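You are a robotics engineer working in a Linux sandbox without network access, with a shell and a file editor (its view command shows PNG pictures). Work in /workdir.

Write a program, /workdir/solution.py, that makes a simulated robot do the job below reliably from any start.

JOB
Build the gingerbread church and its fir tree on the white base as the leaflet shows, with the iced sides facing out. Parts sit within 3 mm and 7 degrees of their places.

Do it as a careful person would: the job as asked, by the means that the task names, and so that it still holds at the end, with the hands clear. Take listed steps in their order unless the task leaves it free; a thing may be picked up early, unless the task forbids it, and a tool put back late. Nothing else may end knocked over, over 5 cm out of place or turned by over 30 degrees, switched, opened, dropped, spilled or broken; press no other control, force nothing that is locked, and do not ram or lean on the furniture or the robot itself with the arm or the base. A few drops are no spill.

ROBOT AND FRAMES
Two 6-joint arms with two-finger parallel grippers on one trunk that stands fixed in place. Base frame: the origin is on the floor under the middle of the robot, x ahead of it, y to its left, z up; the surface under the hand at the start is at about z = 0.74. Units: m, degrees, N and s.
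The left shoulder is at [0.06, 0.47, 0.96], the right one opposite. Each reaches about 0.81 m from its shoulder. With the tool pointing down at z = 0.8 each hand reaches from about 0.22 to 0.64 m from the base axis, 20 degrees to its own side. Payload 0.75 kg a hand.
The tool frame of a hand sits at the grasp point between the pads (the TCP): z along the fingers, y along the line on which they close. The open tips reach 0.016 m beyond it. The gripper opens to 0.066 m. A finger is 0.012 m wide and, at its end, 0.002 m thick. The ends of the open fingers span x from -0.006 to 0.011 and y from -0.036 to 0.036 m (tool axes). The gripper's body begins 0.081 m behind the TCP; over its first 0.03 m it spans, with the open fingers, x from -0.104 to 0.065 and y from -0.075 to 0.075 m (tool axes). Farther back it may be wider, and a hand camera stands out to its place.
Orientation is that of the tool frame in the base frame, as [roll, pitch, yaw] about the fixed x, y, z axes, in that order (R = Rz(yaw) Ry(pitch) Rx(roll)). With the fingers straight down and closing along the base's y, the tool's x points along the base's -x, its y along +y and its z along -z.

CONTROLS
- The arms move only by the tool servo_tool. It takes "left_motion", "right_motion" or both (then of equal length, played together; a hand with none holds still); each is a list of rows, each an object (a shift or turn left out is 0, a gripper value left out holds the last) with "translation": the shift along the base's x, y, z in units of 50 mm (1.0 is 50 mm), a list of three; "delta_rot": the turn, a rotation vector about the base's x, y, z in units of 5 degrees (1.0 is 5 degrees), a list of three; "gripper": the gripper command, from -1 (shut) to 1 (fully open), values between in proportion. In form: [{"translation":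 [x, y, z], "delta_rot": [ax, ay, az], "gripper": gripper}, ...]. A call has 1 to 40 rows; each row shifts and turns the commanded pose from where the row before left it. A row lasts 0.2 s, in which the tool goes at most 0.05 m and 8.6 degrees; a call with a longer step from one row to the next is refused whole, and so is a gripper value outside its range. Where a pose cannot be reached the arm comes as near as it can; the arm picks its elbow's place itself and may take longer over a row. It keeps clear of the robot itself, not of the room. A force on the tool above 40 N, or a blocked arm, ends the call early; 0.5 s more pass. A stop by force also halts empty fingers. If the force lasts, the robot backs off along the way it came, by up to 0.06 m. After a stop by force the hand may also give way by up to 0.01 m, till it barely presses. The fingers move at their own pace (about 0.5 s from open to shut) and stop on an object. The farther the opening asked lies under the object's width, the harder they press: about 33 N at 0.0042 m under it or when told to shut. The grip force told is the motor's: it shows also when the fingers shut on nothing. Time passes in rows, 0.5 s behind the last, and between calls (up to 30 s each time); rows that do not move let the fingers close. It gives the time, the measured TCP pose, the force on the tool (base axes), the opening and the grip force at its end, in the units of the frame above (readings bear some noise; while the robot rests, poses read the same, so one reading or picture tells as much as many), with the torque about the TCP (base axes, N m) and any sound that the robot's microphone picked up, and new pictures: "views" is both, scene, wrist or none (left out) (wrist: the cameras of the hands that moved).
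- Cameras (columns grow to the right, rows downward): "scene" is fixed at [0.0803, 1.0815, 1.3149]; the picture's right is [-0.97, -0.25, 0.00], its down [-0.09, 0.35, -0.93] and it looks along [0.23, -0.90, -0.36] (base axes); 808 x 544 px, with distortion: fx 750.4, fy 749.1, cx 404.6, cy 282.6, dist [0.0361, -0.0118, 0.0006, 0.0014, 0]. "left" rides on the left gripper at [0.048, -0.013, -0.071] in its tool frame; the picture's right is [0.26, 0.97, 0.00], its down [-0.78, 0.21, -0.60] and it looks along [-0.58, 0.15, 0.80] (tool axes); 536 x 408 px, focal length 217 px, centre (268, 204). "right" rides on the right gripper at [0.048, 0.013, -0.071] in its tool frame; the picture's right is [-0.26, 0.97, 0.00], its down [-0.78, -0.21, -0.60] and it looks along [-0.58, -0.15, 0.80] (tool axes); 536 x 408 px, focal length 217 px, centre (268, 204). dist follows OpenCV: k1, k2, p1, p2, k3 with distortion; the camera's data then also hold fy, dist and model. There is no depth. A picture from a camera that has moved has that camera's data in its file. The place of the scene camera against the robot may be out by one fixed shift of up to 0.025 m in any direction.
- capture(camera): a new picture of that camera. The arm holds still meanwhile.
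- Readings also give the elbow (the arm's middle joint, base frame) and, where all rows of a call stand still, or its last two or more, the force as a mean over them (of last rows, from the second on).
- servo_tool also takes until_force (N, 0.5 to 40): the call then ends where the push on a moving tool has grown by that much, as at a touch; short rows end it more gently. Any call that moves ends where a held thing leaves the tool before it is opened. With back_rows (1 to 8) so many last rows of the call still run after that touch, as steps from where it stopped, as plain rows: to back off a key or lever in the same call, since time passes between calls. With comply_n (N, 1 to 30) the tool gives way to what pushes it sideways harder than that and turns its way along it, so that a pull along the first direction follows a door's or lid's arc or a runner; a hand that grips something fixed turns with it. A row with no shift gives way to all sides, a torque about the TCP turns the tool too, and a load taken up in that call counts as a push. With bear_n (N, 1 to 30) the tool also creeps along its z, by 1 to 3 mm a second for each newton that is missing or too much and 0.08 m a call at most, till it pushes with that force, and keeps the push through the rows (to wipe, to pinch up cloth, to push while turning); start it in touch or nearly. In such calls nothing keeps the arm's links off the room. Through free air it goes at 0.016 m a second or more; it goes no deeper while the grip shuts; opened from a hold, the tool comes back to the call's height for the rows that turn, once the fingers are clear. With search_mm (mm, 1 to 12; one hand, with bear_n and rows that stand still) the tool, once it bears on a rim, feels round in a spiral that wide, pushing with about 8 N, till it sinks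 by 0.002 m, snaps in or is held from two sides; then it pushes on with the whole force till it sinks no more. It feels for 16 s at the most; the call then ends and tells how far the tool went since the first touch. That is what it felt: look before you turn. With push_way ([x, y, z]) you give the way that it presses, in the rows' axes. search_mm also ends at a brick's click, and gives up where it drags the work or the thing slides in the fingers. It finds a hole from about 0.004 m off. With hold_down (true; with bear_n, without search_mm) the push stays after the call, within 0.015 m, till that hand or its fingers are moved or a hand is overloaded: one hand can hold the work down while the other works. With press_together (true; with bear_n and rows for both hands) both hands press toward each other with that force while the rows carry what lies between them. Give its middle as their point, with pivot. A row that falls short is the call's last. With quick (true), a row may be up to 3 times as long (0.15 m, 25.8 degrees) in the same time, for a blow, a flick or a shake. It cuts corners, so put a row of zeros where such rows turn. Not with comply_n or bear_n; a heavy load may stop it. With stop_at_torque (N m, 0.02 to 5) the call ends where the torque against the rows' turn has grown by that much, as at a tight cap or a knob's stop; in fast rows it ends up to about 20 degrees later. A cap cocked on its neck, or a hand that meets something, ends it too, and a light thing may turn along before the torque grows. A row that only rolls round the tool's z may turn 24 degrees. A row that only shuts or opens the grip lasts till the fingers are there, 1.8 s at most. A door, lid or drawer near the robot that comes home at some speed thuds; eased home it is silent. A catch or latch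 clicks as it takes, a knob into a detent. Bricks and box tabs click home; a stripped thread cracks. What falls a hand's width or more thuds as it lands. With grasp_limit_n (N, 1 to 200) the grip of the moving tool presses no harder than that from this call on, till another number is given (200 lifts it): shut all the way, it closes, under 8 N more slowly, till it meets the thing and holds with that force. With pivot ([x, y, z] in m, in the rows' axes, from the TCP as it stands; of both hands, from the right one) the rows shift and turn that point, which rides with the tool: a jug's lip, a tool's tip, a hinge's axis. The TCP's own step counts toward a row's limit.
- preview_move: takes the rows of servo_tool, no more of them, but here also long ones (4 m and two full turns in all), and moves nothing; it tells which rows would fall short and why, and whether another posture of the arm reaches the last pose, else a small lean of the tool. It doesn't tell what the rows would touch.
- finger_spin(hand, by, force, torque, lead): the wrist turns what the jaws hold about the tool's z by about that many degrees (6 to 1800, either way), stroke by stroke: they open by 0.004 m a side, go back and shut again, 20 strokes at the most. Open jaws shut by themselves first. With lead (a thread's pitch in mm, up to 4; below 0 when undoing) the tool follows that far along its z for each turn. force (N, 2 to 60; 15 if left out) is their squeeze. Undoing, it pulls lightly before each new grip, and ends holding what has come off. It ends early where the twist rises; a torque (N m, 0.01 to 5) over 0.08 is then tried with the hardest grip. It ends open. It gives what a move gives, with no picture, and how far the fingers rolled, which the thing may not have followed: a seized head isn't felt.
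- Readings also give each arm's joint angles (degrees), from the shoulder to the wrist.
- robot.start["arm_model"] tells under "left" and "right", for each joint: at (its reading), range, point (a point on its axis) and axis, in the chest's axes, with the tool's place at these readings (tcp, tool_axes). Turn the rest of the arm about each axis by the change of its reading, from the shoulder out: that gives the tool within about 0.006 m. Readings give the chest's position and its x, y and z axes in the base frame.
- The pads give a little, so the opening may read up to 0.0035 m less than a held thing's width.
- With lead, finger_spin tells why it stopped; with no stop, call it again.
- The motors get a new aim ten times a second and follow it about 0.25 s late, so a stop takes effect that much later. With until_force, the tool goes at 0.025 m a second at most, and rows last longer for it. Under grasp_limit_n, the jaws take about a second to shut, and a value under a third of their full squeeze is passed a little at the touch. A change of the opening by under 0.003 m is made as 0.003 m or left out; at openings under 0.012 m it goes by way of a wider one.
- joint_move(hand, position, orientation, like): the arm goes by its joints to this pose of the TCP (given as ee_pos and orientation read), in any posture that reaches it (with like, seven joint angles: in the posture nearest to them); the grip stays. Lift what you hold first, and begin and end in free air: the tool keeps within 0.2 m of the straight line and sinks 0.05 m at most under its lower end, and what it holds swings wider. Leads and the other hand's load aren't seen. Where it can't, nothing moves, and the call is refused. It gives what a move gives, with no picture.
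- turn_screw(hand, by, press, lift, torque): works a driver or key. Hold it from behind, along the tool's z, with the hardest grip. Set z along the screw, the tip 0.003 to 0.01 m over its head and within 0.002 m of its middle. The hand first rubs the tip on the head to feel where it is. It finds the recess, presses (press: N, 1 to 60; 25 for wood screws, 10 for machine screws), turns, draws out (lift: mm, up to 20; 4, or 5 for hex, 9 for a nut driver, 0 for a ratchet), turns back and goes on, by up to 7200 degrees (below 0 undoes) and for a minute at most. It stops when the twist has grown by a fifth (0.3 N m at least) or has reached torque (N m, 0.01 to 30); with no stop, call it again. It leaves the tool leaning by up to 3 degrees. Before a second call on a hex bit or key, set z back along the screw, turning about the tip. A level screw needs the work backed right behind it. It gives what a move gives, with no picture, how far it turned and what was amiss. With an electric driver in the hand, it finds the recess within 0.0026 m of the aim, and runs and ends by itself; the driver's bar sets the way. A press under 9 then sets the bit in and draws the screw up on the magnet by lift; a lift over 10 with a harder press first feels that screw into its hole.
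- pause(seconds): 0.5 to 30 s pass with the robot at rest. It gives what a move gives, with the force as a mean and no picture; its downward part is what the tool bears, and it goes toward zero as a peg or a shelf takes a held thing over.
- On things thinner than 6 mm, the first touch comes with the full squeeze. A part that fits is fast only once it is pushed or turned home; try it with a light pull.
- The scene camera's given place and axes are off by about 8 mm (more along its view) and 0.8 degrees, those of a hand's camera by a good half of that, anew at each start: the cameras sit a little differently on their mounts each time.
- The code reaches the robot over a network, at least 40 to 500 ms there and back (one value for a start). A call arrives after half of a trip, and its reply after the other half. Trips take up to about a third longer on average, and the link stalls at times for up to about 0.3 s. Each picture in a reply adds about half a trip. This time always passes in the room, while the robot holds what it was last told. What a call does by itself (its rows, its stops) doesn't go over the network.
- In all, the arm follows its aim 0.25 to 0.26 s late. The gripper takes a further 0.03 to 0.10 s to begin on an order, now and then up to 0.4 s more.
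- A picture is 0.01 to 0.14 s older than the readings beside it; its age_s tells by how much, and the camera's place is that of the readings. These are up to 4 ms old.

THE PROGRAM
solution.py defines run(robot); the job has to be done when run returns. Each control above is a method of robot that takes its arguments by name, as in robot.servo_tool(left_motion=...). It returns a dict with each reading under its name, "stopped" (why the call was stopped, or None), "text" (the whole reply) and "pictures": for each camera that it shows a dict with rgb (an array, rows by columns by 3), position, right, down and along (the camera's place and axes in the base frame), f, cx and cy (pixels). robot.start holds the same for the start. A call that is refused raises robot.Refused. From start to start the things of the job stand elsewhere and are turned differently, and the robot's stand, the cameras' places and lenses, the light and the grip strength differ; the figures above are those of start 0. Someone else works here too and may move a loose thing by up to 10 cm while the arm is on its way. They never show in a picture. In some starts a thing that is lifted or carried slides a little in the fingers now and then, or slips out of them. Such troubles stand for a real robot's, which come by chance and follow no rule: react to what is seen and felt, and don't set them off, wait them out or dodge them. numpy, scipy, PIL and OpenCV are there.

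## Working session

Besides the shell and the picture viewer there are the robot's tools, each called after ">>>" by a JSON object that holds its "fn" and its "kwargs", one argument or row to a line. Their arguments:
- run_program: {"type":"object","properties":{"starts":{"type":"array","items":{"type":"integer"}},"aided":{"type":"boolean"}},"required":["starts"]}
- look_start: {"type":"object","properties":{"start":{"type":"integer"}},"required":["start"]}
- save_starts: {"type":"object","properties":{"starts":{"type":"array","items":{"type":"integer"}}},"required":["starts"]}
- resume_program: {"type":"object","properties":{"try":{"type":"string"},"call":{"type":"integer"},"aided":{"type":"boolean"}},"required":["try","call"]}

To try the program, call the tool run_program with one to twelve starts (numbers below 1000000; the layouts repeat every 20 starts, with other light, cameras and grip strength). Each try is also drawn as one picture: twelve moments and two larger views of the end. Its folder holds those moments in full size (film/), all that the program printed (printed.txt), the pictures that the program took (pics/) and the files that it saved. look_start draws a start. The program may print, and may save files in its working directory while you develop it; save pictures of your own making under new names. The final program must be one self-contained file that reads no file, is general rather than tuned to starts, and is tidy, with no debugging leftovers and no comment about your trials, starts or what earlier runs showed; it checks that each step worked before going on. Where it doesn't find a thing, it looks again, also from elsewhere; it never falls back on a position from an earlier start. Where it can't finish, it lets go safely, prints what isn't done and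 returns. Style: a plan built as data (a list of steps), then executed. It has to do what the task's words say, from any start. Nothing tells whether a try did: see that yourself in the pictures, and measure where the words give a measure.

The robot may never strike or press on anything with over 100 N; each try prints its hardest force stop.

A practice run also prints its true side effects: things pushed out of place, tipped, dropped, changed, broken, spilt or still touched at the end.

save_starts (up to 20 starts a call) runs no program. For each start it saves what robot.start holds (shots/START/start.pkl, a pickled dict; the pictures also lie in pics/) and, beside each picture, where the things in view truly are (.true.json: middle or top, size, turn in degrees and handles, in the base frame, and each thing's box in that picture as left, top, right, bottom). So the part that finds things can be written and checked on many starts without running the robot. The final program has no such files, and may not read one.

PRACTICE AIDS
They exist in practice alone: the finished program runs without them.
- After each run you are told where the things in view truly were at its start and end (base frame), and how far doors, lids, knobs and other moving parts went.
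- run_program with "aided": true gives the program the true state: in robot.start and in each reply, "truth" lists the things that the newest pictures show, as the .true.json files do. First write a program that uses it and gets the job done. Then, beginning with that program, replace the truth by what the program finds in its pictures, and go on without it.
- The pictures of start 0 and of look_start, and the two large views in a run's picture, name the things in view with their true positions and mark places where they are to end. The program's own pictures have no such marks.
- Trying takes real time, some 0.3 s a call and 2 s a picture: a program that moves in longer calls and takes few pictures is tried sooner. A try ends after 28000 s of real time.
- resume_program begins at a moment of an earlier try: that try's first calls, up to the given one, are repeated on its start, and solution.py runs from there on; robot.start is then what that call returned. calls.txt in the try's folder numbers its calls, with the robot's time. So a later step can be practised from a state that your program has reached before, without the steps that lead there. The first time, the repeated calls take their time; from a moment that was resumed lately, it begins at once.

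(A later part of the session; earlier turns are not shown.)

```bash
cd /workdir; cat src/g_world.py src/h_arm.py
```

```text
from f_kin import *  # DEV

# ---------------------------------------------------------------- what is believed about the room
# One Kalman filter holds the errors of both arms, of their cameras and of every thing's pose.


def adjoint(frame):
    """Carries a small shift and turn, given in a frame, over to the base frame."""
    out = np.zeros((6, 6))
    out[:3, :3] = out[3:, 3:] = frame[:3, :3]
    out[:3, 3:] = np.cross(frame[:3, 3], frame[:3, :3].T).T
    return out


class Frame:
    """A pose that is estimated against a parent: another frame, an arm, or nothing."""

    def __init__(self, world, parent, local, doubt):
        self.world, self.parent, self.local = world, parent, local
        self.block = world.enrol(self, doubt)

    @property
    def pose(self):
        return self.local if self.parent is None else self.parent.pose @ self.local

    def motion(self):
        """How the frame moves with each of the filter's unknowns."""
        out = np.zeros((6, self.world.size)) if self.parent is None else self.parent.motion()
        out[:, self.block] += adjoint(self.pose)
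        return out

    def correct(self, step):
        self.local = self.local @ twist(step[self.block])

    def attach(self, parent):
        """Ties the frame, where it is now, to a new parent."""
        world, place = self.world, self.pose
        change = np.eye(world.size)
        change[self.block] = adjoint(inv(place)) @ (self.motion() - parent.motion())
        world.covariance = change @ world.covariance @ change.T
        world.loosen(self.block, spread(0.05, 0.05))
        self.parent, self.local = parent, inv(parent.pose) @ place

    def put(self, parent, place, doubt):
        """Forgets where the frame was and starts anew at the given place."""
        self.parent, self.local = parent, inv(parent.pose) @ place
        self.world.covariance[self.block, :] = self.world.covariance[:, self.block] = 0
        self.world.loosen(self.block, doubt)

    def unsettle(self, doubt, pivot=np.eye(4)):
        """Allows for a motion of this size about a pivot, which is given in the frame itself."""
        carry = adjoint(pivot) * doubt
        self.world.covariance[np.ix_(self.block, self.block)] += carry @ carry.T


class Thing(Frame):
    def __init__(self, world, shape, parent, local, doubt):
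        super().__init__(world, parent, local, doubt)
        self.shape, self.name = shape, shape.name
        self.edges, self.match = 0, 0.0  # in the last picture: edge points due, and the share found
        self.area, self.alike = 0, 0.0  # pixels due, and the share that had its colours
        self.placed = False


class ArmModel:
    """Where a tool truly is for given joint readings: each joint is offset and sags."""

    def __init__(self, world, hand):
        self.world, self.hand = world, hand
        self.q, self.opening, self.local = np.zeros(6), WIDEST, np.zeros(12)
        self.block = world.enrol(self, np.array([1, 1, 1, 2.5, 2.5, 4, 0.01, 0.1, 0.2, 0.6, 0.6, 0.01]) * DEG)
        self.camera = Frame(world, self, camera_mount(hand), spread(4, 0.4))

    def errors(self, q):
        return self.local[:6] + self.local[6:] * gravity_torques(self.hand, q)

    def tool_at(self, q):
        return chain(self.hand, q + self.errors(q))[0]

    def joints_for(self, tool):
        q = joints(self.hand, tool)
        return q - self.errors(q - self.local[:6])

    @property
    def pose(self):
        return self.tool_at(self.q)

    def motion(self):
        _, points, axes = chain(self.hand, self.q + self.errors(self.q))
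        columns = np.c_[np.cross(points, axes), axes].T
        out = np.zeros((6, self.world.size))
        out[:, self.block] = np.c_[columns, columns * gravity_torques(self.hand, self.q)]
        return out

    def correct(self, step):
        self.local = self.local + step[self.block]

    def moved_to(self, q):
        far = min(1.0, np.abs(q - self.q).max() / (40 * DEG))
        self.world.loosen(self.block[:6], np.array([0.04, 0.05, 0.06, 0.12, 0.12, 0.12]) * DEG * np.sqrt(far + 0.03))
        self.q = q


class View:
    """A picture, its lens and the pixels in it that tell nothing."""

    def __init__(self, picture):
        self.rgb = np.asarray(picture["rgb"])
        height, width = self.rgb.shape[:2]
        self.lens = Lens(picture["f"], picture["cx"] - 0.5, picture["cy"] - 0.5, width, height)
        self.told = pose(np.array(picture["position"]) * 1000,
                         orthonormal([picture[axis] for axis in ("right", "down", "along")]))
        self.hidden = np.zeros((height, width), bool)

    def hide_hands(self, camera, arms):
        hands = np.max([hand_mask(self.lens, inv(arm.pose) @ camera, arm.opening) for arm in arms], 0)
        away = cv2.distanceTransform(1 - hands, cv2.DIST_L2, 3)
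        soft = cv2.GaussianBlur(self.rgb, (3, 3), 0)
        black = ((soft.max(2) < 95) & (np.ptp(soft, axis=2) < 16) & (away < 25)).astype(np.uint8)
        black = cv2.dilate(cv2.erode(black, np.ones((11, 11), np.uint8)), np.ones((15, 15), np.uint8))
        self.hidden = (away < 3) | (black > 0)


# Passes of a fit: the picture's scale, the pixels searched, and the misses (full pixels) still heeded.
WIDE = ((0.25, 4, 12, 4), (0.5, 5, 8, 2))
CLOSE = ((0.5, 4, 5, 1.5), (1.0, 3, 2.5, 0.8), (1.0, 2, 1.0, 0.6))
SHAPE_DOUBT = spread(0.12, 0.2)  # no single picture places a thing better than this


class World:
    def __init__(self):
        self.members, self.things, self.covariance = [], [], np.zeros((0, 0))

    @property
    def size(self):
        return len(self.covariance)

    def enrol(self, member, doubt):
        block = np.arange(self.size, self.size + len(doubt))
        self.members.append(member)
        self.covariance = np.pad(self.covariance, (0, len(doubt)))
        self.loosen(block, doubt)
        return block

    def loosen(self, block, doubt):
        self.covariance[block, block] += np.square(doubt)

    def state(self):
        return self.covariance.copy(), [dict(vars(thing)) for thing in self.things], [m.local for m in self.members]

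    def restore(self, state):
        self.covariance = state[0].copy()
        for thing, attributes in zip(self.things, state[1]):
            vars(thing).update(attributes)
        for member, local in zip(self.members, state[2]):
            member.local = local

    def add(self, shape, parent, local, doubt):
        self.things.append(Thing(self, shape, parent, local, doubt))
        return self.things[-1]

    def shift(self, step):
        for member in self.members:
            member.correct(step)

    def pin(self, frame, other, spot, wanted, doubt):
        """Takes it as measured that a frame has the wanted pose against another, judged at a spot of that other."""
        back = inv(other.pose @ spot)
        miss = untwist(back @ other.pose @ wanted @ inv(back @ frame.pose))
        link = adjoint(back) @ (frame.motion() - other.motion())
        gain = self.covariance @ link.T @ np.linalg.inv(link @ self.covariance @ link.T + np.diag(doubt ** 2))
        self.shift(gain @ miss)
        self.covariance = self.covariance - gain @ link @ self.covariance

    def evidence(self, view, camera, things, found, tolerance, trust):
        """Sums up what the matched edges say, as information about the filter's unknowns."""
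        eye, eye_motion = camera.pose, camera.motion()
        information, pull = np.zeros((self.size, self.size)), np.zeros(self.size)
        for number, thing in enumerate(things):
            own = found.body == number
            thing.edges, thing.match = int(own.sum()), 0.0
            thing.area, thing.alike = found.area[number], found.alike[number] / (found.area[number] + 1)
            if thing.edges < 6:
                continue
            points, across = apply(thing.pose, found.points[own]), found.across[own]
            near = apply(inv(eye), points)
            miss = ((found.seen[own] - view.lens.project(near)) * across).sum(1)
            weight = np.clip((found.score[own] - 0.55) / 0.3, 0, 1) / (1 + (miss / tolerance) ** 2) ** 2
            thing.match = float(np.mean(weight > 0.2))
            if thing.match < trust:
                continue
            slope = np.c_[across, -(across * near[:, :2]).sum(1) / near[:, 2]] * view.lens.f / near[:, 2:]
            slope, middle = slope @ eye[:3, :3].T, points.mean(0)
            rows = np.c_[slope, np.cross(points - middle, slope)]
            square = rows.T @ (rows * weight[:, None]) / tolerance ** 2
            cap = np.linalg.inv(np.eye(6) + square * SHAPE_DOUBT ** 2)
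            link = adjoint(pose(-middle)) @ (thing.motion() - eye_motion)
            information += link.T @ (cap @ square @ link)
            pull += link.T @ (cap @ (rows.T @ (weight * miss))) / tolerance ** 2
        return information, pull

    def fit(self, view, camera, passes=CLOSE, things=None):
        """Adjusts all poses until the drawn edges lie on those in the picture."""
        things = self.things if things is None else things
        prior, total = np.linalg.inv(self.covariance), np.zeros(self.size)
        for scale, reach, first, last in passes:
            found = Matches(view.rgb, view.hidden, view.lens, camera.pose,
                            [(thing.shape.mesh, thing.pose) for thing in things], reach, scale)
            for tolerance in np.geomspace(first, last, 4):
                information, pull = self.evidence(view, camera, things, found, tolerance, 0.25 * (reach <= 2))
                step = np.linalg.solve(prior + information, pull - prior @ total)
                self.shift(step)
                total += step
        covariance = np.linalg.inv(prior + information)
        self.covariance = (covariance + covariance.T) / 2

    def refit(self, view, camera, thing, doubt, pivot):
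        """Fits the picture, and lets the thing have moved by the doubt if that explains it clearly better."""
        before = self.state()
        self.fit(view, camera)
        steady, match, local = self.state(), thing.match, thing.local
        self.restore(before)
        thing.unsettle(doubt, pivot)
        self.fit(view, camera, WIDE + CLOSE)
        note("refit", match, thing.match, untwist(inv(local @ pivot) @ thing.local @ pivot))  # DEV
        if thing.match < 1.12 * match + 0.02:
            self.restore(steady)
from g_world import *  # DEV

# ---------------------------------------------------------------- driving an arm

STICTION = np.array([0.14, 0.82, 0.3, 0.03, 0.05, 0.0]) * DEG  # how far each joint's aim has to lead it
PAD = np.array([4.0, 0.0, 10.0])  # the middle of the fingers' hold, in the tool's frame


class Trouble(Exception):
    """A step did not come out as it should."""


class Lost(Trouble):
    """A thing is not where it was believed to be."""

    def __init__(self, thing, how):
        super().__init__(f"the {thing.name} {how}")
        self.thing = thing


def between(path, shift=30.0, turn=6.0):
    """Joint angles along a path, in steps of at most so many millimetres and degrees."""
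    out = []
    for a, b in zip(path, path[1:]):
        tools = chain("left", np.linspace(a, b, 7))[0]
        far = np.linalg.norm(np.diff(tools[:, :3], axis=0), axis=1).sum(0)
        count = int(max(far[3] / shift, norm(far[:3]) / np.sqrt(2) / (turn * DEG))) + 1
        out += list(np.linspace(a, b, count + 1)[1:])
    return np.array(out).reshape(-1, 6)


class Arm(ArmModel):
    def __init__(self, robot, world, hand):
        super().__init__(world, hand)
        self.robot, self.held, self.view = robot, None, None
        self.read(robot.start)
        self.wanted = self.aim = self.q
        self.lead, self.slack = np.zeros(6), np.zeros(6)

    def read(self, reply):
        self.reply = reply
        if self.hand in reply["pictures"]:
            self.view = View(reply["pictures"][self.hand])
            told = self.view.told @ inv(camera_mount(self.hand))
        else:
            turn = Rotation.from_euler("xyz", reply[self.hand + "_orientation"], degrees=True)
            told = pose(np.array(reply[self.hand + "_ee_pos"]) * 1000, turn.as_matrix())
        self.moved_to(joints(self.hand, told))
        self.opening = reply[self.hand + "_grip_width"] * 1000
        self.squeeze = reply[self.hand + "_grip_force"]
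        self.force = np.array(reply[self.hand + "_wrist_force"])

    def rows(self, path, pace):
        """Rows along a path of joint angles, with each aim ahead of its joint by the stiction."""
        rows = []
        for q in between([self.wanted, *path], 32 * pace, 7 * pace):
            self.lead = np.clip(self.lead + 20 * (q - self.wanted), -STICTION, STICTION)
            last, self.wanted, self.aim = self.aim, q, q + self.lead + self.slack
            step = gap(*chain(self.hand, [self.aim, last])[0])
            count = int(max(norm(step[:3]) / 49, norm(step[3:]) / (8.4 * DEG))) + 1
            rows += [{"translation": (step[:3] / 50 / count).tolist(),
                      "delta_rot": (step[3:] / DEG / 5 / count).tolist()} for _ in range(count)]
        return rows

    def move(self, path=(), opening=None, look=False, pace=1.0, rest=0, touching=False):
        """Follows a path of joint angles; unless it may end in touch, learns from where the arm comes to rest."""
        far = len(path) and np.abs(path[-1] - self.wanted).max() > 8 * DEG
        rows = self.rows(path, pace) + [{} for _ in range(rest if len(path) else max(rest, 1))]
        if opening is not None:
            rows[0]["gripper"] = float(np.clip(2 * opening / WIDEST - 1, -1, 1))
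        for first in range(0, len(rows), 40):
            views = "wrist" if look and first + 40 >= len(rows) else "none"
            self.read(self.robot.servo_tool(**{self.hand + "_motion": rows[first:first + 40]}, views=views))
            stopped = self.reply["stopped"] or "commanded pose" in self.reply["text"]
            if stopped:
                note("STOP", self.reply["stopped"], self.reply["text"][:300])  # DEV
                self.wanted, self.aim, self.lead = self.q, self.q + self.slack, np.zeros(6)
            if self.held and self.squeeze < 1.5:
                raise Lost(self.held, "slipped out of the fingers")
            if stopped:
                raise Trouble(f"the {self.hand} arm was stopped")
        if len(path) and not touching:
            self.slack = self.slack + (0.8 if far else 0.3) * (self.wanted - self.q)
        if not touching:
            self.wanted = self.q
        if look:
            self.study()

    def study(self, passes=CLOSE):
        """Fits the model to the newest picture of this hand's camera."""
        self.view.hide_hands(self.camera.pose, (self, self.other))
        if self.held:
            hold = inv(self.held.local) @ pose(PAD)
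            self.held.unsettle(spread((0.1, 0.05, 0.1), (0.3, 0.3, 0.2)), hold)
            self.world.refit(self.view, self.camera, self.held, spread((3, 0.3, 3), (2, 8, 2)), hold)
        else:
            self.world.fit(self.view, self.camera, passes)

    def straight(self, *tools):
        """Joint angles that lead the tool straight through these poses."""
        path, last = [], self.tool_at(self.wanted)
        for tool in tools:
            step = gap(tool, last)
            count = int(max(norm(step[:3]) / 20, norm(step[3:]) / (6 * DEG))) + 1
            path += [pose(last[:3, 3] + step[:3] * k / count, rot(step[3:] * k / count) @ last[:3, :3])
                     for k in range(1, count + 1)]
            last = tool
        path = self.joints_for(np.array(path))
        if leeway(path).min() < -9 or np.abs(np.diff([self.wanted, *path], axis=0)).max() > 60 * DEG:
            raise Trouble(f"the {self.hand} hand cannot reach there")
        return path

    def settle(self, tool, within=0.7, tries=3):
        """Nudges the tool until its readings put it at the pose."""
        for _ in range(tries):
            off = gap(tool, self.pose)
            if norm(off[:3]) < within and norm(off[3:]) < within * DEG:
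                return
            self.move(self.straight(tool))
```

```bash
cd /workdir; cat src/i_plan.py
```

```text
from h_arm import *  # DEV

# ---------------------------------------------------------------- finding free ways and good grips

ROOM = 22.0  # kept around everything on the way
STAND_OFF = 40.0  # from here the open hand goes straight to its grip
LIFT = 28.0  # a part is drawn straight up this far


def box_balls(shape, frame):
    """Small balls along the edges of a shape's boxes."""
    points = []
    for middle, half in shape.boxes:
        grid = np.array(list(product(*[np.linspace(-1, 1, int(h / 9) + 2) if h > 5 else [0.0] for h in half])))
        points.append(middle + grid[np.abs(grid).max(1) == 1] * (half - 3))
    points = apply(frame, np.vstack(points))
    return np.c_[points, np.full(len(points), 4.5)]


def arm_balls(arm, q, balls):
    """Middles and radii of the given balls of the hand and of balls along the forearm."""
    tool, points, _ = chain(arm.hand, q + arm.errors(q))
    forearm = points[:, 2:3] + np.linspace(0, 1, 7)[:, None] * (points[:, 3:4] - points[:, 2:3])
    return np.concatenate([apply(tool, balls[:, :3]), forearm], 1), np.r_[balls[:, 3], np.full(7, 38.0)]


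class Obstacles:
    """The things as boxes, a slope for the leaflet that leans behind them, and the other arm."""

    def __init__(self, arm, without=(), other_parked=False):
        self.arm = arm
        self.boxes = [(thing.pose @ pose(middle), half) for thing in arm.world.things
                      if thing is not arm.held and thing not in without for middle, half in thing.shape.boxes]
        back = max(frame[0, 3] + np.abs(frame[0, :3]) @ half for frame, half in self.boxes[1:])
        slope = pose((back + 30, 0, arm.world.things[0].pose[2, 3]), ry(-50 * DEG)) @ pose((200, 0, -100))
        self.boxes.append((slope, np.array([200, 1000, 100])))
        q = arm.other.joints_for(parking(arm.other)) if other_parked else arm.other.q
        middles, radii = arm_balls(arm.other, q[None], hand_balls(arm.other.opening))
        self.other = middles[0], radii

    def gaps(self, q, balls):
        """For each set of joint angles, how far the arm is from the nearest obstacle (up to 40 mm)."""
        middles, radii = arm_balls(self.arm, q, balls)
        least = np.full(len(q), 40.0)
        low, high = (middles - radii[:, None]).min(1) - 40, (middles + radii[:, None]).max(1) + 40
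        for frame, half in self.boxes:
            reach = np.abs(frame[:3, :3]) @ half
            near = ((frame[:3, 3] + reach > low) & (frame[:3, 3] - reach < high)).all(1)
            if near.any():
                out = np.abs(apply(inv(frame), middles[near])) - half
                apart = np.linalg.norm(np.maximum(out, 0), axis=-1) + np.minimum(out.max(-1), 0)
                least[near] = np.minimum(least[near], (apart - radii).min(1))
        others, sizes = self.other
        for k in np.nonzero(((others.max(0) + 40 > low) & (others.min(0) - 40 < high)).all(1))[0]:
            least[k] = min(least[k], (cdist(middles[k], others) - radii[:, None] - sizes).min() - 10)
        return least


def route(arm, goal, opening=None):
    """A path of joint angles to the goal that keeps the arm and its load clear of everything."""
    balls = hand_balls(arm.opening if opening is None else opening)
    if arm.held:
        balls = np.vstack([balls, box_balls(arm.held.shape, arm.held.local)])
    obstacles, chance = Obstacles(arm), np.random.default_rng(0)
    end_gaps = obstacles.gaps(np.array([arm.wanted, goal]), balls) - 1.5
    rise_and_fold = np.array([[0, -1, 0, 0, 1, 0], [0, -1, 1.6, 0, -0.6, 0]]) * DEG
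    paths = [[arm.wanted, goal]]
    for size in np.linspace(3, 45, 500):
        shares = np.abs(chance.normal(0, 0.12, (2, 1))) * [[1], [-1]] + [[0], [1]]
        vias = arm.wanted + shares * (goal - arm.wanted) + chance.uniform(0, size, (2, 2)) @ rise_and_fold
        vias = np.clip(vias + chance.normal(0, 0.12 * size * DEG, (2, 6)), LOWEST + 4 * DEG, HIGHEST - 4 * DEG)
        paths.append([arm.wanted, *vias, goal])
    best = (-np.inf, None)
    for path in paths:
        for shift, turn in ((60, 30), (12, 6)):
            q = between(path, shift, turn)
            tips = chain(arm.hand, np.vstack([arm.wanted, goal, q]))[0][:, :3, 3]
            needed = np.minimum(ROOM, (end_gaps + 0.25 * cdist(tips[2:], tips[:2])).min(1))
            spare = (obstacles.gaps(q, balls) - needed).min()
            if spare <= best[0]:
                break
        else:
            best = (spare, path[1:])
            if spare >= 0:
                break
    if best[0] < -8:
        raise Trouble(f"there is no free way for the {arm.hand} arm")
    return best[1]


def travel(arm, tool, opening=None, look=False):
    arm.move(route(arm, arm.joints_for(tool), opening), opening, look, rest=1)


def parking(arm):
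    return pose(shoulder(arm.hand) + (190, 0, 80), DOWN)


def park(arm):
    if norm(gap(parking(arm), arm.pose)[:3]) > 40:
        travel(arm, parking(arm))


def backed(tool, by=STAND_OFF):
    return tool @ pose((0, 0, -by))


def viewpoint(arm, point, towards, distance):
    """A free tool pose whose camera sees the point, as nearly as it can from the given direction."""
    ray = Lens(217, 268, 204, 536, 408).rays((268, 90))
    ray, tools, costs = ray / norm(ray), [], []
    onto_ray = orthonormal([(1, 0, 0), np.cross(ray, (1, 0, 0)), ray]).T
    rolls = rz(np.arange(0, 360, 20) * DEG)
    for heading, steep, farther in product(range(0, 360, 20), range(5, 126, 15), (0, 40, 90, 160)):
        axes = rz(heading * DEG) @ ry(np.pi + steep * DEG)
        cameras = pose(point - axes[:, 2] * (distance + farther), axes @ rolls @ onto_ray)
        tools.append(cameras @ inv(arm.camera.local))
        costs.append(2 * norm(axes[:, 2] + towards / norm(towards)) + farther / 150 + 0.5 * tools[-1][:, 2, 2])
    tools, costs = np.vstack(tools), np.concatenate(costs)
    q = arm.joints_for(tools)
    costs += 0.1 * np.abs(q - arm.q).max(1)
    order = [k for k in np.argsort(costs) if leeway(q[k]) > 5]
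    obstacles, balls = Obstacles(arm), hand_balls(WIDEST)
    for first in range(0, len(order), 60):
        some = np.array(order[first:first + 60])
        free = some[obstacles.gaps(q[some], balls) > 28]
        if len(free):
            return tools[free[0]]
    return None


# tool: its pose in the part's frame; bite: how far under the width the fingers are told to close
Grip = namedtuple("Grip", "tool width opening bite flat cost")


def grips_at(spots, yaws, tilts, width, opening, bite, flat=True):
    """Grips on spots (x, y, z, cost) of a part, closing along its y turned by a yaw, leaning sideways."""
    return [Grip(pose(spot[:3], rz(yaw * DEG) @ ry(tilt * DEG) @ DOWN) @ pose(-PAD), width, opening, bite, flat,
                 spot[3] + (tilt / 45) ** 2) for spot, yaw, tilt in product(spots, yaws, tilts)]


def plate_grips(*spots, bite=3.0):
    spots = {(x * sign, 0, z, cost) for x, z, cost in spots for sign in (-1, 1)}
    return grips_at(sorted(spots), (0, 180), range(-80, 81, 10), 8.0, 26.0, bite)


GRIPS = {
    GABLE: plate_grips((0, 78, 0), (20, 68, 0.6)),
    LONG_WALL: plate_grips((0, 52, 0), (10, 55, 0.5), (25, 55, 1.2)),
    NARROW_WALL: plate_grips((0, 108, 0), (10, 116, 0.5), (8, 88, 0.4)),
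    WIDE_WALL: plate_grips((0, 108, 0), (0, 117, 0.2), (7, 118, 0.4), (15, 116, 0.7), (14, 88, 0.7)),
    TREE_FOOT: plate_grips((0, 26, 0), (12, 40, 0.8)),
    SPIRE_FOOT: plate_grips((0, 23, 0), (10.5, 44, 0.8)),
    TREE_TOP: plate_grips((0, 55, 0), (0, 34, 0.5), bite=1.2),
    SPIRE_TOP: plate_grips((0, 64, 0), (0, 40, 0.5)),
    ROOF: grips_at([(0, 0, 17.5, 0)], range(0, 360, 15), range(-50, 51, 10), 20.0, 44.0, 3.0, flat=False),
    STICK: grips_at([(x, 0, 3, abs(x) / 30) for x in (-20, 0, 20)], (0, 180), range(-50, 51, 10), 10.2, 28.0, 1.7),
    LID: grips_at([(0, 0, 12, 0)], (90, 270), range(-60, 61, 10), 58.0, WIDEST, 4.0),
}


def strain(arm, part, tools, openings):
    """How ill each row of tool poses suits the arm: infinite if out of reach or not free."""
    q, obstacles = arm.joints_for(tools), Obstacles(arm, [part], other_parked=True)
    spare, costs = leeway(q).min(1), np.full(len(q), np.inf)
    smooth = np.abs(np.diff(q, axis=1)).max((1, 2)) < 70 * DEG
    for opening in set(openings):
        fit = (spare > 0) & smooth & np.equal(openings, opening)
        if fit.any():
            gaps = obstacles.gaps(q[fit].reshape(-1, 6), hand_balls(opening)).reshape(fit.sum(), -1).min(1)
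            costs[fit] = np.where(gaps > 0.5, 3 * np.exp(-spare[fit] / 8) + 3 * np.exp(-np.abs(gaps) / 4), np.inf)
    return costs


def slackened(grip):
    """The opening that lets go of a part."""
    return min(WIDEST, grip.width + 10)


def taking_costs(arm, part, places, grips):
    """For each grip, the cost of taking the part from a place; with one grip, for each of many places."""
    tools = places @ np.array([grip.tool for grip in grips])
    openings = np.broadcast_to([grip.opening for grip in grips], len(tools))
    return strain(arm, part, np.stack([backed(tools), tools, shifted(tools, UP * LIFT)], 1), openings)


def placing_costs(arm, part, ways, grips):
    """For each grip, the cost of the best of the ways into the place, and which that is."""
    tools = ways[:, None] @ np.array([grip.tool for grip in grips])[:, None]
    tools = np.concatenate([tools, backed(tools[:, :, -1:], 30)], 2)
    costs = np.array([strain(arm, part, some, [slackened(grip) for grip in grips]) for some in tools])
    return costs.min(0) + [grip.cost for grip in grips], costs.argmin(0)


# One arm takes the part with a grip and either goes one of the ways or leaves it to a taker at a meeting place.
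Transfer = namedtuple("Transfer", "cost part arm grip way meeting taker second", defaults=[None] * 7)
RELAY_COST = 2.5


def hands_apart(first, second):
    balls = [hand_balls(grip.opening) for grip in (first, second)]
    middles = [apply(grip.tool, own[:, :3]) for grip, own in zip((first, second), balls)]
    return (cdist(*middles) - 1.15 * (balls[0][:, 3:] + balls[1][:, 3])).min() > 5


def meeting_in_air(arm, taker, part, first, second):
    """The cost and the pose at which one hand best passes the part to the other."""
    tips = [apply(grip.tool, PAD) for grip in (first, second)]
    if first.tool[:3, 2] @ second.tool[:3, 2] > 0.6 or norm(tips[0] - tips[1]) < 14 or not hands_apart(first, second):
        return np.inf, None
    height = arm.world.things[0].pose[2, 3] + 235
    turns = (rz(np.arange(0, 360, 30) * DEG)[:, None] @ ry(np.arange(-90, 91, 30) * DEG)).reshape(-1, 3, 3)
    places = np.vstack([pose((x, y, height), turns) for x, y in product((220, 300), (-70, 0, 70))]) @ pose(-tips[1])
    q = [hand.joints_for(np.stack([places @ grip.tool, backed(places @ grip.tool)], 1))
         for hand, grip in ((arm, first), (taker, second))]
    costs = sum(3 * np.exp(-leeway(own).min(1) / 12) for own in q) + 0.3 * (1 - places[:, 2, 2])
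    best = np.argmin(costs)
    return costs[best] + sum(taking_costs(hand, part, places[best], [grip])[0]
                             for hand, grip in ((arm, first), (taker, second))), places[best]


def meeting_on_mat(arm, taker, part, first, second):
    """The cost and the pose of the best free spot to put the part down and take it anew."""
    mat, *others = arm.world.things
    reach = norm(part.shape.boxes[0, 1, :2])
    low, high = mat.extent
    spots = np.array(list(product(*[np.arange(a + reach, b - reach, 30) for a, b in zip(low, high)])))
    taken = np.vstack([box_balls(thing.shape, thing.pose) for thing in others if thing is not part])
    spots = spots[cdist(spots, taken[:, :2]).min(1) > reach + 15]
    places = np.array([mat.pose @ at(x, y, 0, yaw) for x, y in spots for yaw in range(0, 360, 30)]).reshape(-1, 4, 4)
    spare = np.minimum(*[leeway(hand.joints_for(places @ grip.tool)) for hand, grip in ((arm, first), (taker, second))])
    places = places[np.argsort(-spare)[:12]]
    costs = sum(taking_costs(hand, part, places, [grip]) for hand, grip in ((arm, first), (taker, second)))
    return min(zip(costs, places), key=lambda option: option[0], default=(np.inf, None))


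def best_transfer(arms, parts, ways):
    """The cheapest way to bring one of the parts to its place, directly or by a change of grip."""
    best, starts = Transfer(np.inf), []
    for part, arm in product(parts, arms):
        if arm.held or arm.other.held:
            if arm.held is not part:
                continue
            grips, taking = [arm.grip._replace(tool=inv(part.local))], np.zeros(1)
        else:
            grips = GRIPS[part.shape]
            taking = taking_costs(arm, part, part.pose, grips)
        placing, way = placing_costs(arm, part, ways, grips)
        k = np.argmin(taking + placing)
        if taking[k] + placing[k] < best.cost:
            best = Transfer(taking[k] + placing[k], part, arm, grips[k], way[k])
        starts.append((part, arm, grips, taking + [0.4 * min(grip.cost, 4) for grip in grips]))
    for (part, arm, grips, taking), taker in product(starts, arms):
        meet = meeting_in_air if part.shape.stand else meeting_on_mat
        if taking.min() + RELAY_COST > best.cost or (taker is arm and part.shape.stand):
            continue
        seconds = GRIPS[part.shape]
        costs = RELAY_COST + taking[:, None] + placing_costs(taker, part, ways, seconds)[0]
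        tried = 0
        for i, j in zip(*np.unravel_index(np.argsort(costs, None), costs.shape)):
            if costs[i, j] >= best.cost or tried > 12:
                break
            cost, meeting = meet(arm, taker, part, grips[i], seconds[j])
            tried += meeting is not None
            if costs[i, j] + cost < best.cost:
                best = Transfer(costs[i, j] + cost, part, arm, grips[i], None, meeting, taker, seconds[j])
    if best.cost == np.inf:
        raise Trouble(f"no arm can bring the {parts[0].name} to its place")
    return best
```

```bash
cd /workdir; cat src/k_skills.py src/l_main.py
```

```text
from i_plan import *  # DEV

# ---------------------------------------------------------------- taking, passing on and placing

# shape: what is placed; anchor: the shape that it goes on; place: its pose on that; turns: yaws that do equally well;
# ways: rows of poses (against the place) that it may come in by; rim: the height at which it would sit if it missed its socket
Step = namedtuple("Step", "shape anchor place turns ways rim")


def check_seen(part):
    if part.area > 150 and (part.alike < 0.4 or part.match < 0.2):
        raise Lost(part, "is not where it was")


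def shut(arm, part, grip):
    """Closes on the part no harder than it takes, and ties the part to the hand."""
    bite = grip.bite
    for _ in range(4):
        arm.move(opening=grip.width - bite, rest=3)
        note("shut", bite, arm.opening, arm.squeeze)  # DEV
        if arm.squeeze > 3.2 * grip.bite - 0.1 * grip.width:
            break
        bite += 0.5
        arm.move(opening=slackened(grip), rest=2)
    else:
        raise Lost(part, "was not between the fingers")
    hold = inv(part.pose) @ arm.pose @ pose(PAD)
    part.attach(arm)
    part.unsettle(spread((0.3, 1.0, 0.3), (2.0, 0.7, 1.5)), hold)
    square = 0.8 if grip.flat else 50
    arm.world.pin(part, arm, pose(PAD), inv(grip.tool), spread((50, 0.3, 50), (square, 50, square)))
    arm.held, arm.grip = part, grip


def grasp(arm, part, grip):
    travel(arm, backed(part.pose @ grip.tool), grip.opening, look=True)
    check_seen(part)
    arm.move(arm.straight(backed(part.pose @ grip.tool, 32), backed(part.pose @ grip.tool, 2)), look=True, pace=0.4)
    check_seen(part)
    arm.settle(part.pose @ grip.tool, 1.2)
    shut(arm, part, grip)


def pick(arm, part, grip):
    park(arm.other)
    grasp(arm, part, grip)
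    arm.move(arm.straight(shifted(arm.pose, UP * LIFT)), pace=0.2, look=True)


def let_go(arm, parent=None):
    """Opens the hand and draws it back; the part stays with the parent, or with the other hand."""
    part, arm.held = arm.held, None
    if parent:
        part.attach(parent)
        part.unsettle(spread(1.5, 2.5), pose(part.shape.boxes[0, 0]))
    arm.move(arm.straight(arm.pose), touching=True)
    arm.move(opening=slackened(arm.grip), rest=2)
    arm.move(arm.straight(backed(arm.pose)), pace=0.3, look=bool(parent))


def lead(arm, places, **how):
    """Moves the held part straight through these poses."""
    arm.move(arm.straight(*[place @ inv(arm.held.local) for place in places]), **how)


def feel_in(arm, home, rim):
    """Lowers the held part in short presses; where it lands on the rim, lifts it and aims anew."""
    part, chance = arm.held, np.random.default_rng(0)
    press = 1.5 + arm.grip.bite
    aside, misses, lift = np.zeros(2), 0, []
    lowest = (inv(home()) @ part.pose)[2, 3]
    while misses < 30:
        lead(arm, [home() @ at(*aside, lowest + dz) for dz in lift + [-press]], pace=0.06, touching=True)
        height, lift = (inv(home()) @ part.pose)[2, 3], []
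        note("peck", misses, aside, untwist(inv(home()) @ part.pose), arm.force, arm.squeeze)  # DEV
        if -4 < height < lowest - 0.35 * press:
            lowest = height
            continue
        if height < rim / 2 or misses % 2 == 0:
            arm.move(look=True, touching=True)
            height = (inv(home()) @ part.pose)[2, 3]
            note("seen", untwist(inv(home()) @ part.pose))  # DEV
            if height < min(rim / 2, 5):
                return
        misses += 1
        aside, lowest, lift = chance.normal(0, min(0.08 * misses, 1.2), 2), height, [0.0, 4.0]
    raise Trouble(f"the {part.name} does not go into its place")


def pass_on(move):
    """Leaves the part to the taker, from hand to hand or by way of the mat."""
    arm, part, mat = move.arm, move.part, move.arm.world.things[0]
    if part.shape.stand:
        travel(arm, move.meeting @ inv(part.local), look=True)
        part.unsettle(spread(1.5, 1.0), inv(part.local))
        grasp(move.taker, part, move.second)
        let_go(arm)
        park(arm)
    else:
        travel(arm, move.meeting @ at(0, 0, LIFT) @ inv(part.local), look=True)
        lead(arm, [move.meeting @ at(0, 0, 4)], pace=0.3)
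        feel_in(arm, lambda: move.meeting, 10)
        let_go(arm, mat)
        pick(move.taker, part, move.second)


def misplacement(part, home):
    """How far the middle of a part is from where it belongs, in millimetres and degrees."""
    off = inv(home) @ part.pose
    middle = part.shape.mesh.tails.mean(0)
    turn = rotvec(off[:3, :3]) * ([0, 1, 1] if part.shape is STICK else 1)
    return norm(apply(off, middle) - middle), norm(turn) / DEG


def place(arm, step, anchor, yaw, way):
    part, turn = arm.held, at(0, 0, 0, yaw)

    def home():
        return anchor.pose @ step.place @ turn

    first, *way = [inv(turn) @ stop @ turn for stop in way]
    travel(arm, home() @ first @ inv(part.local), look=True)
    lead(arm, [home() @ stop for stop in [first, *way]], pace=0.3, look=True)
    note("hover", untwist(inv(home()) @ part.pose))  # DEV
    if step.rim:
        feel_in(arm, home, step.rim)
    else:
        arm.settle(home() @ way[-1] @ inv(part.local), 1.0)
    let_go(arm, anchor)
    note("PLACED", part.name, untwist(inv(home()) @ part.pose), misplacement(part, home()))  # DEV
    check_seen(part)
    shift, angle = misplacement(part, home())
    if shift > 4 or angle > 6:
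        raise Trouble(f"the {part.name} sits {shift:.0f} mm and {angle:.0f} degrees off")
    part.placed = True


def ways_of(step, anchor):
    return np.array([anchor.pose @ step.place @ np.array(way + [np.eye(4)] * bool(step.rim)) @ at(0, 0, 0, yaw)
                     for yaw, way in product(step.turns, step.ways)])


def carry_out(step, arms):
    """Fetches a part for the step and places it."""
    things = arms[0].world.things
    anchor = next(thing for thing in things if thing.shape is step.anchor)
    parts = [thing for thing in things if thing.shape is step.shape and not thing.placed]
    parts = [part for part in parts if part.parent is anchor] or parts
    for _ in range(4):
        move = best_transfer(arms, parts, ways_of(step, anchor))
        note("transfer", move)  # DEV
        if not move.arm.held:
            pick(move.arm, move.part, move.grip)
        if move.meeting is None:
            return place(move.arm, step, anchor, *list(product(step.turns, step.ways))[move.way])
        pass_on(move)
    raise Trouble(f"no grip suits the {step.shape.name}")
from k_skills import *  # DEV

# ---------------------------------------------------------------- the plan, in the leaflet's order

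PITCH = 35.6 * DEG  # of the roofs
ONE_WAY, BOTH_WAYS = (0,), (0, 180)
INTO_SLOT = [[at(0, 0, 40), at(0, 0, 17)]]
BETWEEN_GABLES = [[at(0, 0, 82, yaw), at(0, 0, 20, yaw), at(0, 0, 17)] for yaw in (-25, 25)]
AGAINST_TOWER = [[at(0, -22, 45), at(0, -6, 20), at(0, 0, 17)]]

PLAN = [
    Step(GABLE, BASE, at(NAVE - 61, 0, FLOOR, -90), ONE_WAY, INTO_SLOT, TAB),
    Step(GABLE, BASE, at(NAVE + 61, 0, FLOOR, 90), ONE_WAY, INTO_SLOT, TAB),
    Step(LONG_WALL, BASE, at(NAVE, 41, FLOOR, 180), ONE_WAY, BETWEEN_GABLES, TAB),
    Step(LONG_WALL, BASE, at(NAVE, -41, FLOOR, 0), ONE_WAY, BETWEEN_GABLES, TAB),
    Step(NARROW_WALL, BASE, at(TOWER + 23, 0, FLOOR, 90), ONE_WAY, [[at(0, 15, 40), at(0, 0, 17)]], TAB),
    Step(NARROW_WALL, BASE, at(TOWER - 23, 0, FLOOR, -90), ONE_WAY, INTO_SLOT, TAB),
    Step(WIDE_WALL, BASE, at(TOWER, 26, FLOOR, 180), ONE_WAY, AGAINST_TOWER, TAB),
    Step(WIDE_WALL, BASE, at(TOWER, -26, FLOOR, 0), ONE_WAY, AGAINST_TOWER, TAB),
    *[Step(ROOF, BASE, at(NAVE, 0, 0, yaw) @ pose((0, -28, 90), rx(PITCH)), BOTH_WAYS,
           [[at(0, 0, 35), at(0, 2, 12), at(0, 1, 5)]], 7) for yaw in (180, 0)],
    Step(STICK, BASE, at(NAVE, 0, 116.2), BOTH_WAYS, [[at(8, 0, 35), at(0, 0, 6)]], 0),
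    Step(LID, BASE, at(TOWER, 0, 126), BOTH_WAYS, [[at(0, 0, 35), at(0, 0, 12)]], 7),
    Step(TREE_FOOT, BASE, at(*TREE, FLOOR, 90), BOTH_WAYS, INTO_SLOT, TAB),
    Step(SPIRE_FOOT, LID, at(0, 0, 7.5, 90), BOTH_WAYS, [[at(0, 0, 35), at(0, 0, 12)]], 7.5),
    Step(TREE_TOP, TREE_FOOT, at(0, 0, TAB, 90), BOTH_WAYS, [[at(0, 0, 70), at(0, 0, 48)]], 20),
    Step(SPIRE_TOP, SPIRE_FOOT, at(0, 0, 7.5, 90), BOTH_WAYS, [[at(0, 0, 75), at(0, 0, 55)]], 23),
]
```

```bash
cd /workdir; ls runs; cat dev/t22.py dev/v.py dev/fake.py; cat runs/012_start0/out.txt | cut -c1-200 | head -120
```

```text
002_start3
003_start0
004_start4
005_start1
005_start4
006_start11
006_start4
007_start0
007_start16
008_start0
008_start16
009_start16
009_start8
010_start16
010_start8
011_start16
011_start8
012_start0
012_start13
from harness import *
from fake import Fake
for s in map(int,sys.argv[1:]):
    f=Fake(s); w=World(); A=[Arm(f,w,h) for h in SIDE]; furnish(w,OFF[s],lidof(s)); A[0].other,A[1].other=A[::-1]; w.mat.extent=np.array([[241,-505],[569,389]])+OFF[s][:2]
    print('==',s,OFF[s][:2]); line=[]
    for st in PLAN:
        an=next(t for t in w.things if t.shape is st.anchor); P=[t for t in w.things if t.shape is st.shape and not t.placed]; t0=time.time()
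        try:
            m=best_transfer(A,P,ways_of(st,an)); p=m.part; line.append('%.1f'%m.cost)
            if m.cost>3: print('  ',fmt(m),'%.1fs'%(time.time()-t0))
        except Trouble as e: p=P[0]; print('  ',e)
        p.put(an,an.pose@st.place,spread(1,1)); p.placed=True
    print(*line)
"""v.py RUN [-3] ids: overlays of logged looks"""
from harness import *
def load(run,i): return pickle.load(open(glob.glob(f'/workdir/runs/{run}')[0]+'/L/%03d.pkl'%i,'rb'))
class T:
    def __init__(s,sh,p): s.shape,s.pose=sh,p
if __name__=='__main__':
    a=sys.argv[2:]; three='-3' in a; ims=[]; run=sys.argv[1]
    for i in a:
        if i=='-3': continue
        if '_' in i: run=i; continue
        r=load(run,int(i)); v=r['view']; B=[(s.mesh,p) for s,p in r['things']]
        if three:
            d=Drawing(v.lens,r['cam'],B,3); m=Matches(v.rgb,v.hidden,v.lens,r['cam'],B,2,1,3,6000)
            im=v.rgb.copy(); good=(m.score>.62)&(np.abs(m.miss)<.6); p=np.rint(m.seen).astype(int); im[p[:,1],p[:,0]]=np.where(good[:,None],[0,255,0],np.where((m.score>.62)[:,None],[255,255,0],[255,0,255]))
            ims+=[v.rgb,d.rgb.astype(np.uint8),im]
        else: ims.append(overlay(v,r['cam'],[T(*t) for t in r['things']]))
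    mont(ims,cols=3)
from common import *
from i_plan import *
import kin
class Fake:
    """ideal robot without pictures' content: smoke tests only"""
    def __init__(s,start):
        s.start=pickle.load(open(f'/workdir/shots/{start}/start.pkl','rb')); s.start['truth']=[t for c in ['scene','right','left'] for t in json.load(open(f'/workdir/shots/{start}/pics/000_{c}.true.json'))['things']]
        s.T={h:kin.tread(s.start,h) for h in SIDE}; s.g={h:.066 for h in SIDE}; s.t=0; s.n=0
    def servo_tool(s,views='none',**k):
        r=dict(s.start); r['pictures']={}; s.n+=1
        for h in SIDE:
            for row in k.get(h+'_motion',[]):
                s.T[h]=pose(s.T[h][:3,3]+np.array(row.get('translation',[0,0,0]))*.05,rot(np.array(row.get('delta_rot',[0,0,0.]))*5*DEG)@s.T[h][:3,:3]); s.t+=.2
                if 'gripper' in row: s.g[h]=max(.008,(row['gripper']+1)*.033)
            r[h+'_ee_pos']=s.T[h][:3,3]; r[h+'_orientation']=Rotation.from_matrix(s.T[h][:3,:3]).as_euler('xyz',degrees=True); r[h+'_grip_width']=s.g[h]
            if views=='wrist' and h+'_motion' in k:
                C=s.T[h]@kin.MOUNT[h]; r['pictures'][h]=dict(s.start['pictures'][h],position=C[:3,3],right=C[:3,0],down=C[:3,1],along=C[:3,2],rgb=np.full((408,536,3),120,np.uint8))
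        s.t+=.7; r['time']=s.t; r['text']=''; r['stopped']=None
        return r
if __name__=='__main__':
    sys.path.insert(0,'/workdir'); import solution
    os.makedirs('/tmp/fk',exist_ok=True); os.chdir('/tmp/fk'); f=Fake(int(sys.argv[1])); t=time.time(); solution.run(f); print(f.n,f.t,time.time()-t)
0 #0 l t0/0 roof 495 1.00 8128 0.98
0 #1 l t0/0 roof 497 1.00 8124 0.98
0 #2 l t0/1 roof 493 1.00 8124 0.98
0 #3 l t0/1 roof 1839 0.94 8164 0.97
0 #4 r t0/1 long wall 100 0.85 1312 0.92
0 #5 r t0/1 long wall 105 0.87 1304 0.92
0 #6 r t0/2 long wall 102 0.85 1304 0.92
0 #7 r t0/2 long wall 396 0.70 1306 0.90
2 #8 r t9/12 roof 0 0.00 0 0.00
3 #9 r t11/15 gable wall 0 0.00 0 0.00
5 #10 l t20/26 roof 0 0.00 0 0.00
6 #11 l t23/31 spire foot 0 0.00 0 0.00
6 STEP 0 gable wall
6 transfer 0.4 gable wall right [ 0.  0. 78.] t10
8 #12 r t31/42 gable wall 620 0.51 5106 1.00
9 #13 r t33/45 gable wall 768 0.50 8314 1.00
10 shut 3.00 6.70 24.80
11 refit 0.51 0.51 [-1.80 -0.40 2.60 | -0.44 2.48 0.38]
11 #14 r t37/55 gable wall 473 0.51 6599 0.99
13 refit 0.68 0.69 [-0.83 -0.34 1.68 | -0.21 1.35 0.22]
13 #15 r t48/78 gable wall 533 0.68 6617 1.00
14 refit 0.61 0.73 [-0.55 -0.18 0.79 | -0.17 0.14 -0.04]
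14 #16 r t50/83 gable wall 523 0.73 6502 1.00
14 hover [1.99 -2.34 18.94 | 0.28 -0.25 0.30]
15 peck 0 [0. 0.] [0.01 0.38 15.11 | 0.25 -0.13 0.17] [11.4 13.9 -2.2] 25.30
16 peck 0 [0. 0.] [0.80 2.13 9.91 | 0.34 -0.33 0.13] [-1.6 -2.1  2. ] 24.40
17 peck 0 [0. 0.] [0.47 1.37 7.82 | 0.24 -0.32 0.24] [-2.2 -1.6  4.8] 24.30
18 peck 0 [0. 0.] [0.70 1.11 3.23 | 0.34 -0.42 0.30] [1.6 2.  2.9] 24.80
19 peck 0 [0. 0.] [1.05 1.17 -0.67 | 0.43 -0.52 0.27] [-1.9 -1.6  2.6] 24.30
20 peck 0 [0. 0.] [0.57 0.75 -2.36 | 0.34 -0.41 0.18] [-0.8  0.1  7.1] 25.00
21 peck 0 [0. 0.] [0.55 0.30 -2.36 | 0.25 -0.41 0.20] [-1.3 -0.8  8.5] 24.90
22 refit 0.76 0.78 [0.13 -0.01 -0.08 | -0.23 -0.38 -0.16]
22 #17 r t60/106 gable wall 542 0.76 6589 1.00
22 seen [0.41 -0.05 -1.86 | 0.50 -0.47 0.12]
25 #18 r t65/115 gable wall 554 0.85 4796 1.00
25 PLACED gable wall [-0.72 0.30 -0.71 | 0.51 0.90 0.01] 0.79 1.04
25 STEP 1 gable wall
25 transfer 0.2 gable wall right [ 0.  0. 78.] t0
27 #19 r t75/128 gable wall 569 0.69 4047 1.00
28 #20 r t77/131 gable wall 735 0.60 8122 1.00
30 shut 3.00 6.70 25.10
31 refit 0.52 0.54 [-0.28 -0.03 0.51 | -0.02 0.09 -0.05]
31 #21 r t81/141 gable wall 503 0.52 6582 0.99
32 refit 0.72 0.82 [-0.89 -0.27 1.45 | -0.18 1.25 0.10]
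32 #22 r t86/150 gable wall 515 0.72 6609 1.00
33 refit 0.80 0.83 [-0.59 -0.09 0.83 | -0.27 0.63 -0.11]
33 #23 r t88/155 gable wall 502 0.80 6572 1.00
33 hover [2.10 0.47 17.68 | 0.50 -0.29 0.17]
34 peck 0 [0. 0.] [0.04 -0.04 13.32 | 0.22 0.08 0.31] [1.2 0.6 2.6] 25.20
35 peck 0 [0. 0.] [0.52 0.42 9.51 | 0.21 -0.02 0.19] [0.1 0.4 3. ] 24.20
36 peck 0 [0. 0.] [0.16 0.49 5.01 | 0.20 -0.03 0.27] [-0.1  0.2  4.1] 24.50
37 peck 0 [0. 0.] [0.45 0.26 1.00 | 0.19 -0.14 0.24] [1.  0.9 2.9] 24.60
38 peck 0 [0. 0.] [0.54 0.49 -0.71 | 0.28 -0.24 0.23] [1.4 1.5 8.6] 24.40
39 peck 0 [0. 0.] [0.60 0.96 -1.02 | 0.27 -0.35 0.32] [ 2.4  1.3 12.2] 24.20
40 refit 0.77 0.79 [-0.61 -0.09 0.57 | 0.07 0.72 0.06]
40 #24 r t96/176 gable wall 513 0.77 6491 1.00
40 seen [1.04 0.90 -1.32 | 0.01 -0.50 0.18]
43 #25 r t101/186 gable wall 559 0.86 4739 1.00
43 PLACED gable wall [0.52 0.62 -0.40 | 0.28 -0.45 0.12] 0.56 0.54
43 STEP 2 long wall
43 transfer 0.5 long wall right [ 0.  0. 52.] t10
44 #26 r t105/192 long wall 691 0.60 5734 1.00
45 #27 r t107/196 long wall 825 0.53 10882 1.00
48 shut 3.00 6.70 24.60
49 refit 0.56 0.59 [-0.22 -0.05 0.58 | -0.09 -0.08 -0.09]
49 #28 r t113/206 long wall 578 0.56 9813 1.00
50 refit 0.67 0.68 [-0.16 -0.02 0.07 | 0.00 0.17 0.01]
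50 #29 r t120/220 long wall 566 0.67 9857 0.99
51 refit 0.60 0.61 [-1.58 -0.07 1.09 | -0.35 0.16 0.05]
51 #30 r t126/233 long wall 510 0.60 9945 1.00
51 hover [2.80 0.38 16.13 | 0.60 -0.49 0.35]
52 peck 0 [0. 0.] [-0.14 0.79 10.32 | 0.19 0.31 0.35] [13.6 11.3 -2.9] 24.40
53 peck 0 [0. 0.] [-0.24 0.86 5.84 | 0.28 0.31 0.34] [-6.1 -6.6  1.9] 24.80
54 peck 0 [0. 0.] [-0.06 0.73 1.63 | 0.18 0.32 0.21] [2.3 1.7 3.1] 24.20
55 peck 0 [0. 0.] [0.05 0.29 -0.36 | 0.17 0.22 0.30] [0.7 0.3 4.3] 24.00
56 peck 0 [0. 0.] [0.26 -0.16 -0.67 | 0.06 0.11 0.58] [-1.2 -1.8  6.4] 24.90
57 refit 0.56 0.57 [-1.39 0.07 0.80 | -0.78 -0.24 0.04]
57 #31 r t134/253 long wall 456 0.56 10015 1.00
57 seen [0.90 -0.32 -0.11 | 0.08 -0.04 0.56]
60 #32 r t138/263 long wall 585 0.74 5753 1.00
60 PLACED long wall [0.98 0.06 -1.15 | 0.44 -1.51 0.49] 1.22 1.65
60 STEP 3 long wall
60 transfer 0.2 long wall right [ 0.  0. 52.] t0
61 #33 r t145/272 long wall 697 0.62 4993 1.00
62 #34 r t147/275 long wall 1030 0.62 10333 1.00
65 shut 3.00 6.70 24.50
66 refit 0.57 0.58 [0.37 -0.13 1.24 | -0.04 0.61 0.05]
66 #35 r t153/286 long wall 631 0.57 8845 1.00
67 refit 0.94 0.95 [-0.95 -0.07 0.44 | -0.06 0.43 0.04]
67 #36 r t157/295 long wall 570 0.94 8873 1.00
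68 refit 0.71 0.78 [-0.66 0.01 0.09 | -0.07 0.49 -0.10]
68 #37 r t163/309 long wall 513 0.71 9011 1.00
68 hover [-3.72 -5.66 17.86 | -0.23 0.09 1.74]
69 peck 0 [0. 0.] [-0.79 -6.41 11.35 | -0.83 -0.38 0.71] [-10.1  -6.6   2.2] 24.70
70 peck 0 [0. 0.] [-2.48 -4.39 10.86 | -0.41 0.00 0.79] [-2.7  1.1 11.5] 25.20
71 refit 0.44 0.78 [-1.00 -0.07 0.33 | 1.20 0.06 -0.57]
71 #38 r t168/323 long wall 515 0.78 8654 1.00
71 seen [-2.42 -5.49 10.29 | -1.54 0.00 1.85]
72 peck 1 [ 0. -0.] [-2.67 -4.88 9.27 | -0.35 -0.33 1.41] [-6.1 -2.5 11.6] 25.30
73 peck 2 [0.1 0. ] [-2.66 -4.97 9.27 | -0.36 -0.34 0.91] [-5.2 -3.  14.4] 25.10
74 refit 0.72 0.77 [-0.47 0.00 0.05 | 0.02 -0.07 -0.13]
74 #39 r t175/345 long wall 520 0.72 8669 1.00
74 seen [-3.38 -4.91 9.85 | -0.40 -0.30 1.01]
75 peck 3 [-0.1  0.1] [-3.27 -4.27 9.55 | -0.40 -0.32 0.93] [-3.3 -1.4 14.7] 25.60
76 peck 4 [0.4 0.3] [-3.89 -3.69 9.57 | -0.27 -0.03 0.81] [-0.5  2.3 15.3] 26.10
77 refit 0.73 0.75 [0.02 0.02 -0.01 | 0.16 -0.23 -0.01]
77 #40 r t183/367 long wall 513 0.73 8418 1.00
77 seen [-4.57 -3.90 9.80 | -0.72 0.03 0.59]
78 peck 5 [-0.3 -0.5] [-3.61 -4.10 9.58 | -0.41 -0.11 0.60] [-2.2 -0.7 15.2] 25.70
79 peck 6 [-0.3  0. ] [-4.11 -3.16 9.28 | -0.29 -0.01 0.80] [-2.9 -0.4 16.3] 25.40
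80 refit 0.71 0.74 [0.00 -0.06 0.64 | 0.15 0.83 0.19]
80 #41 r t190/389 long wall 507 0.71 8178 1.00
80 seen [-4.70 -3.19 9.70 | -0.76 0.00 0.54]
81 peck 7 [-1.3 -0.1] [-5.01 -2.59 9.31 | -0.13 0.05 0.99] [-0.7  1.5 15.7] 25.30
82 peck 8 [-0.8 -0.5] [-4.30 -2.78 9.30 | -0.13 0.04 0.69] [-1.1  1.  14.9] 25.90
83 refit 0.75 0.74 [0.33 -0.09 0.65 | 0.05 1.01 0.21]
83 #42 r t197/411 long wall 504 0.75 8086 1.00
83 seen [-4.81 -2.72 9.60 | -0.29 0.11 0.50]
84 peck 9 [-0.4 -0.2] [-3.87 -2.73 9.32 | -0.25 -0.01 0.37] [ 0.   2.7 14.2] 26.10
85 peck 10 [0.3 0.8] [-3.96 -3.05 9.31 | -0.26 -0.11 0.38] [-5.7 -2.3 14.1] 25.60
```

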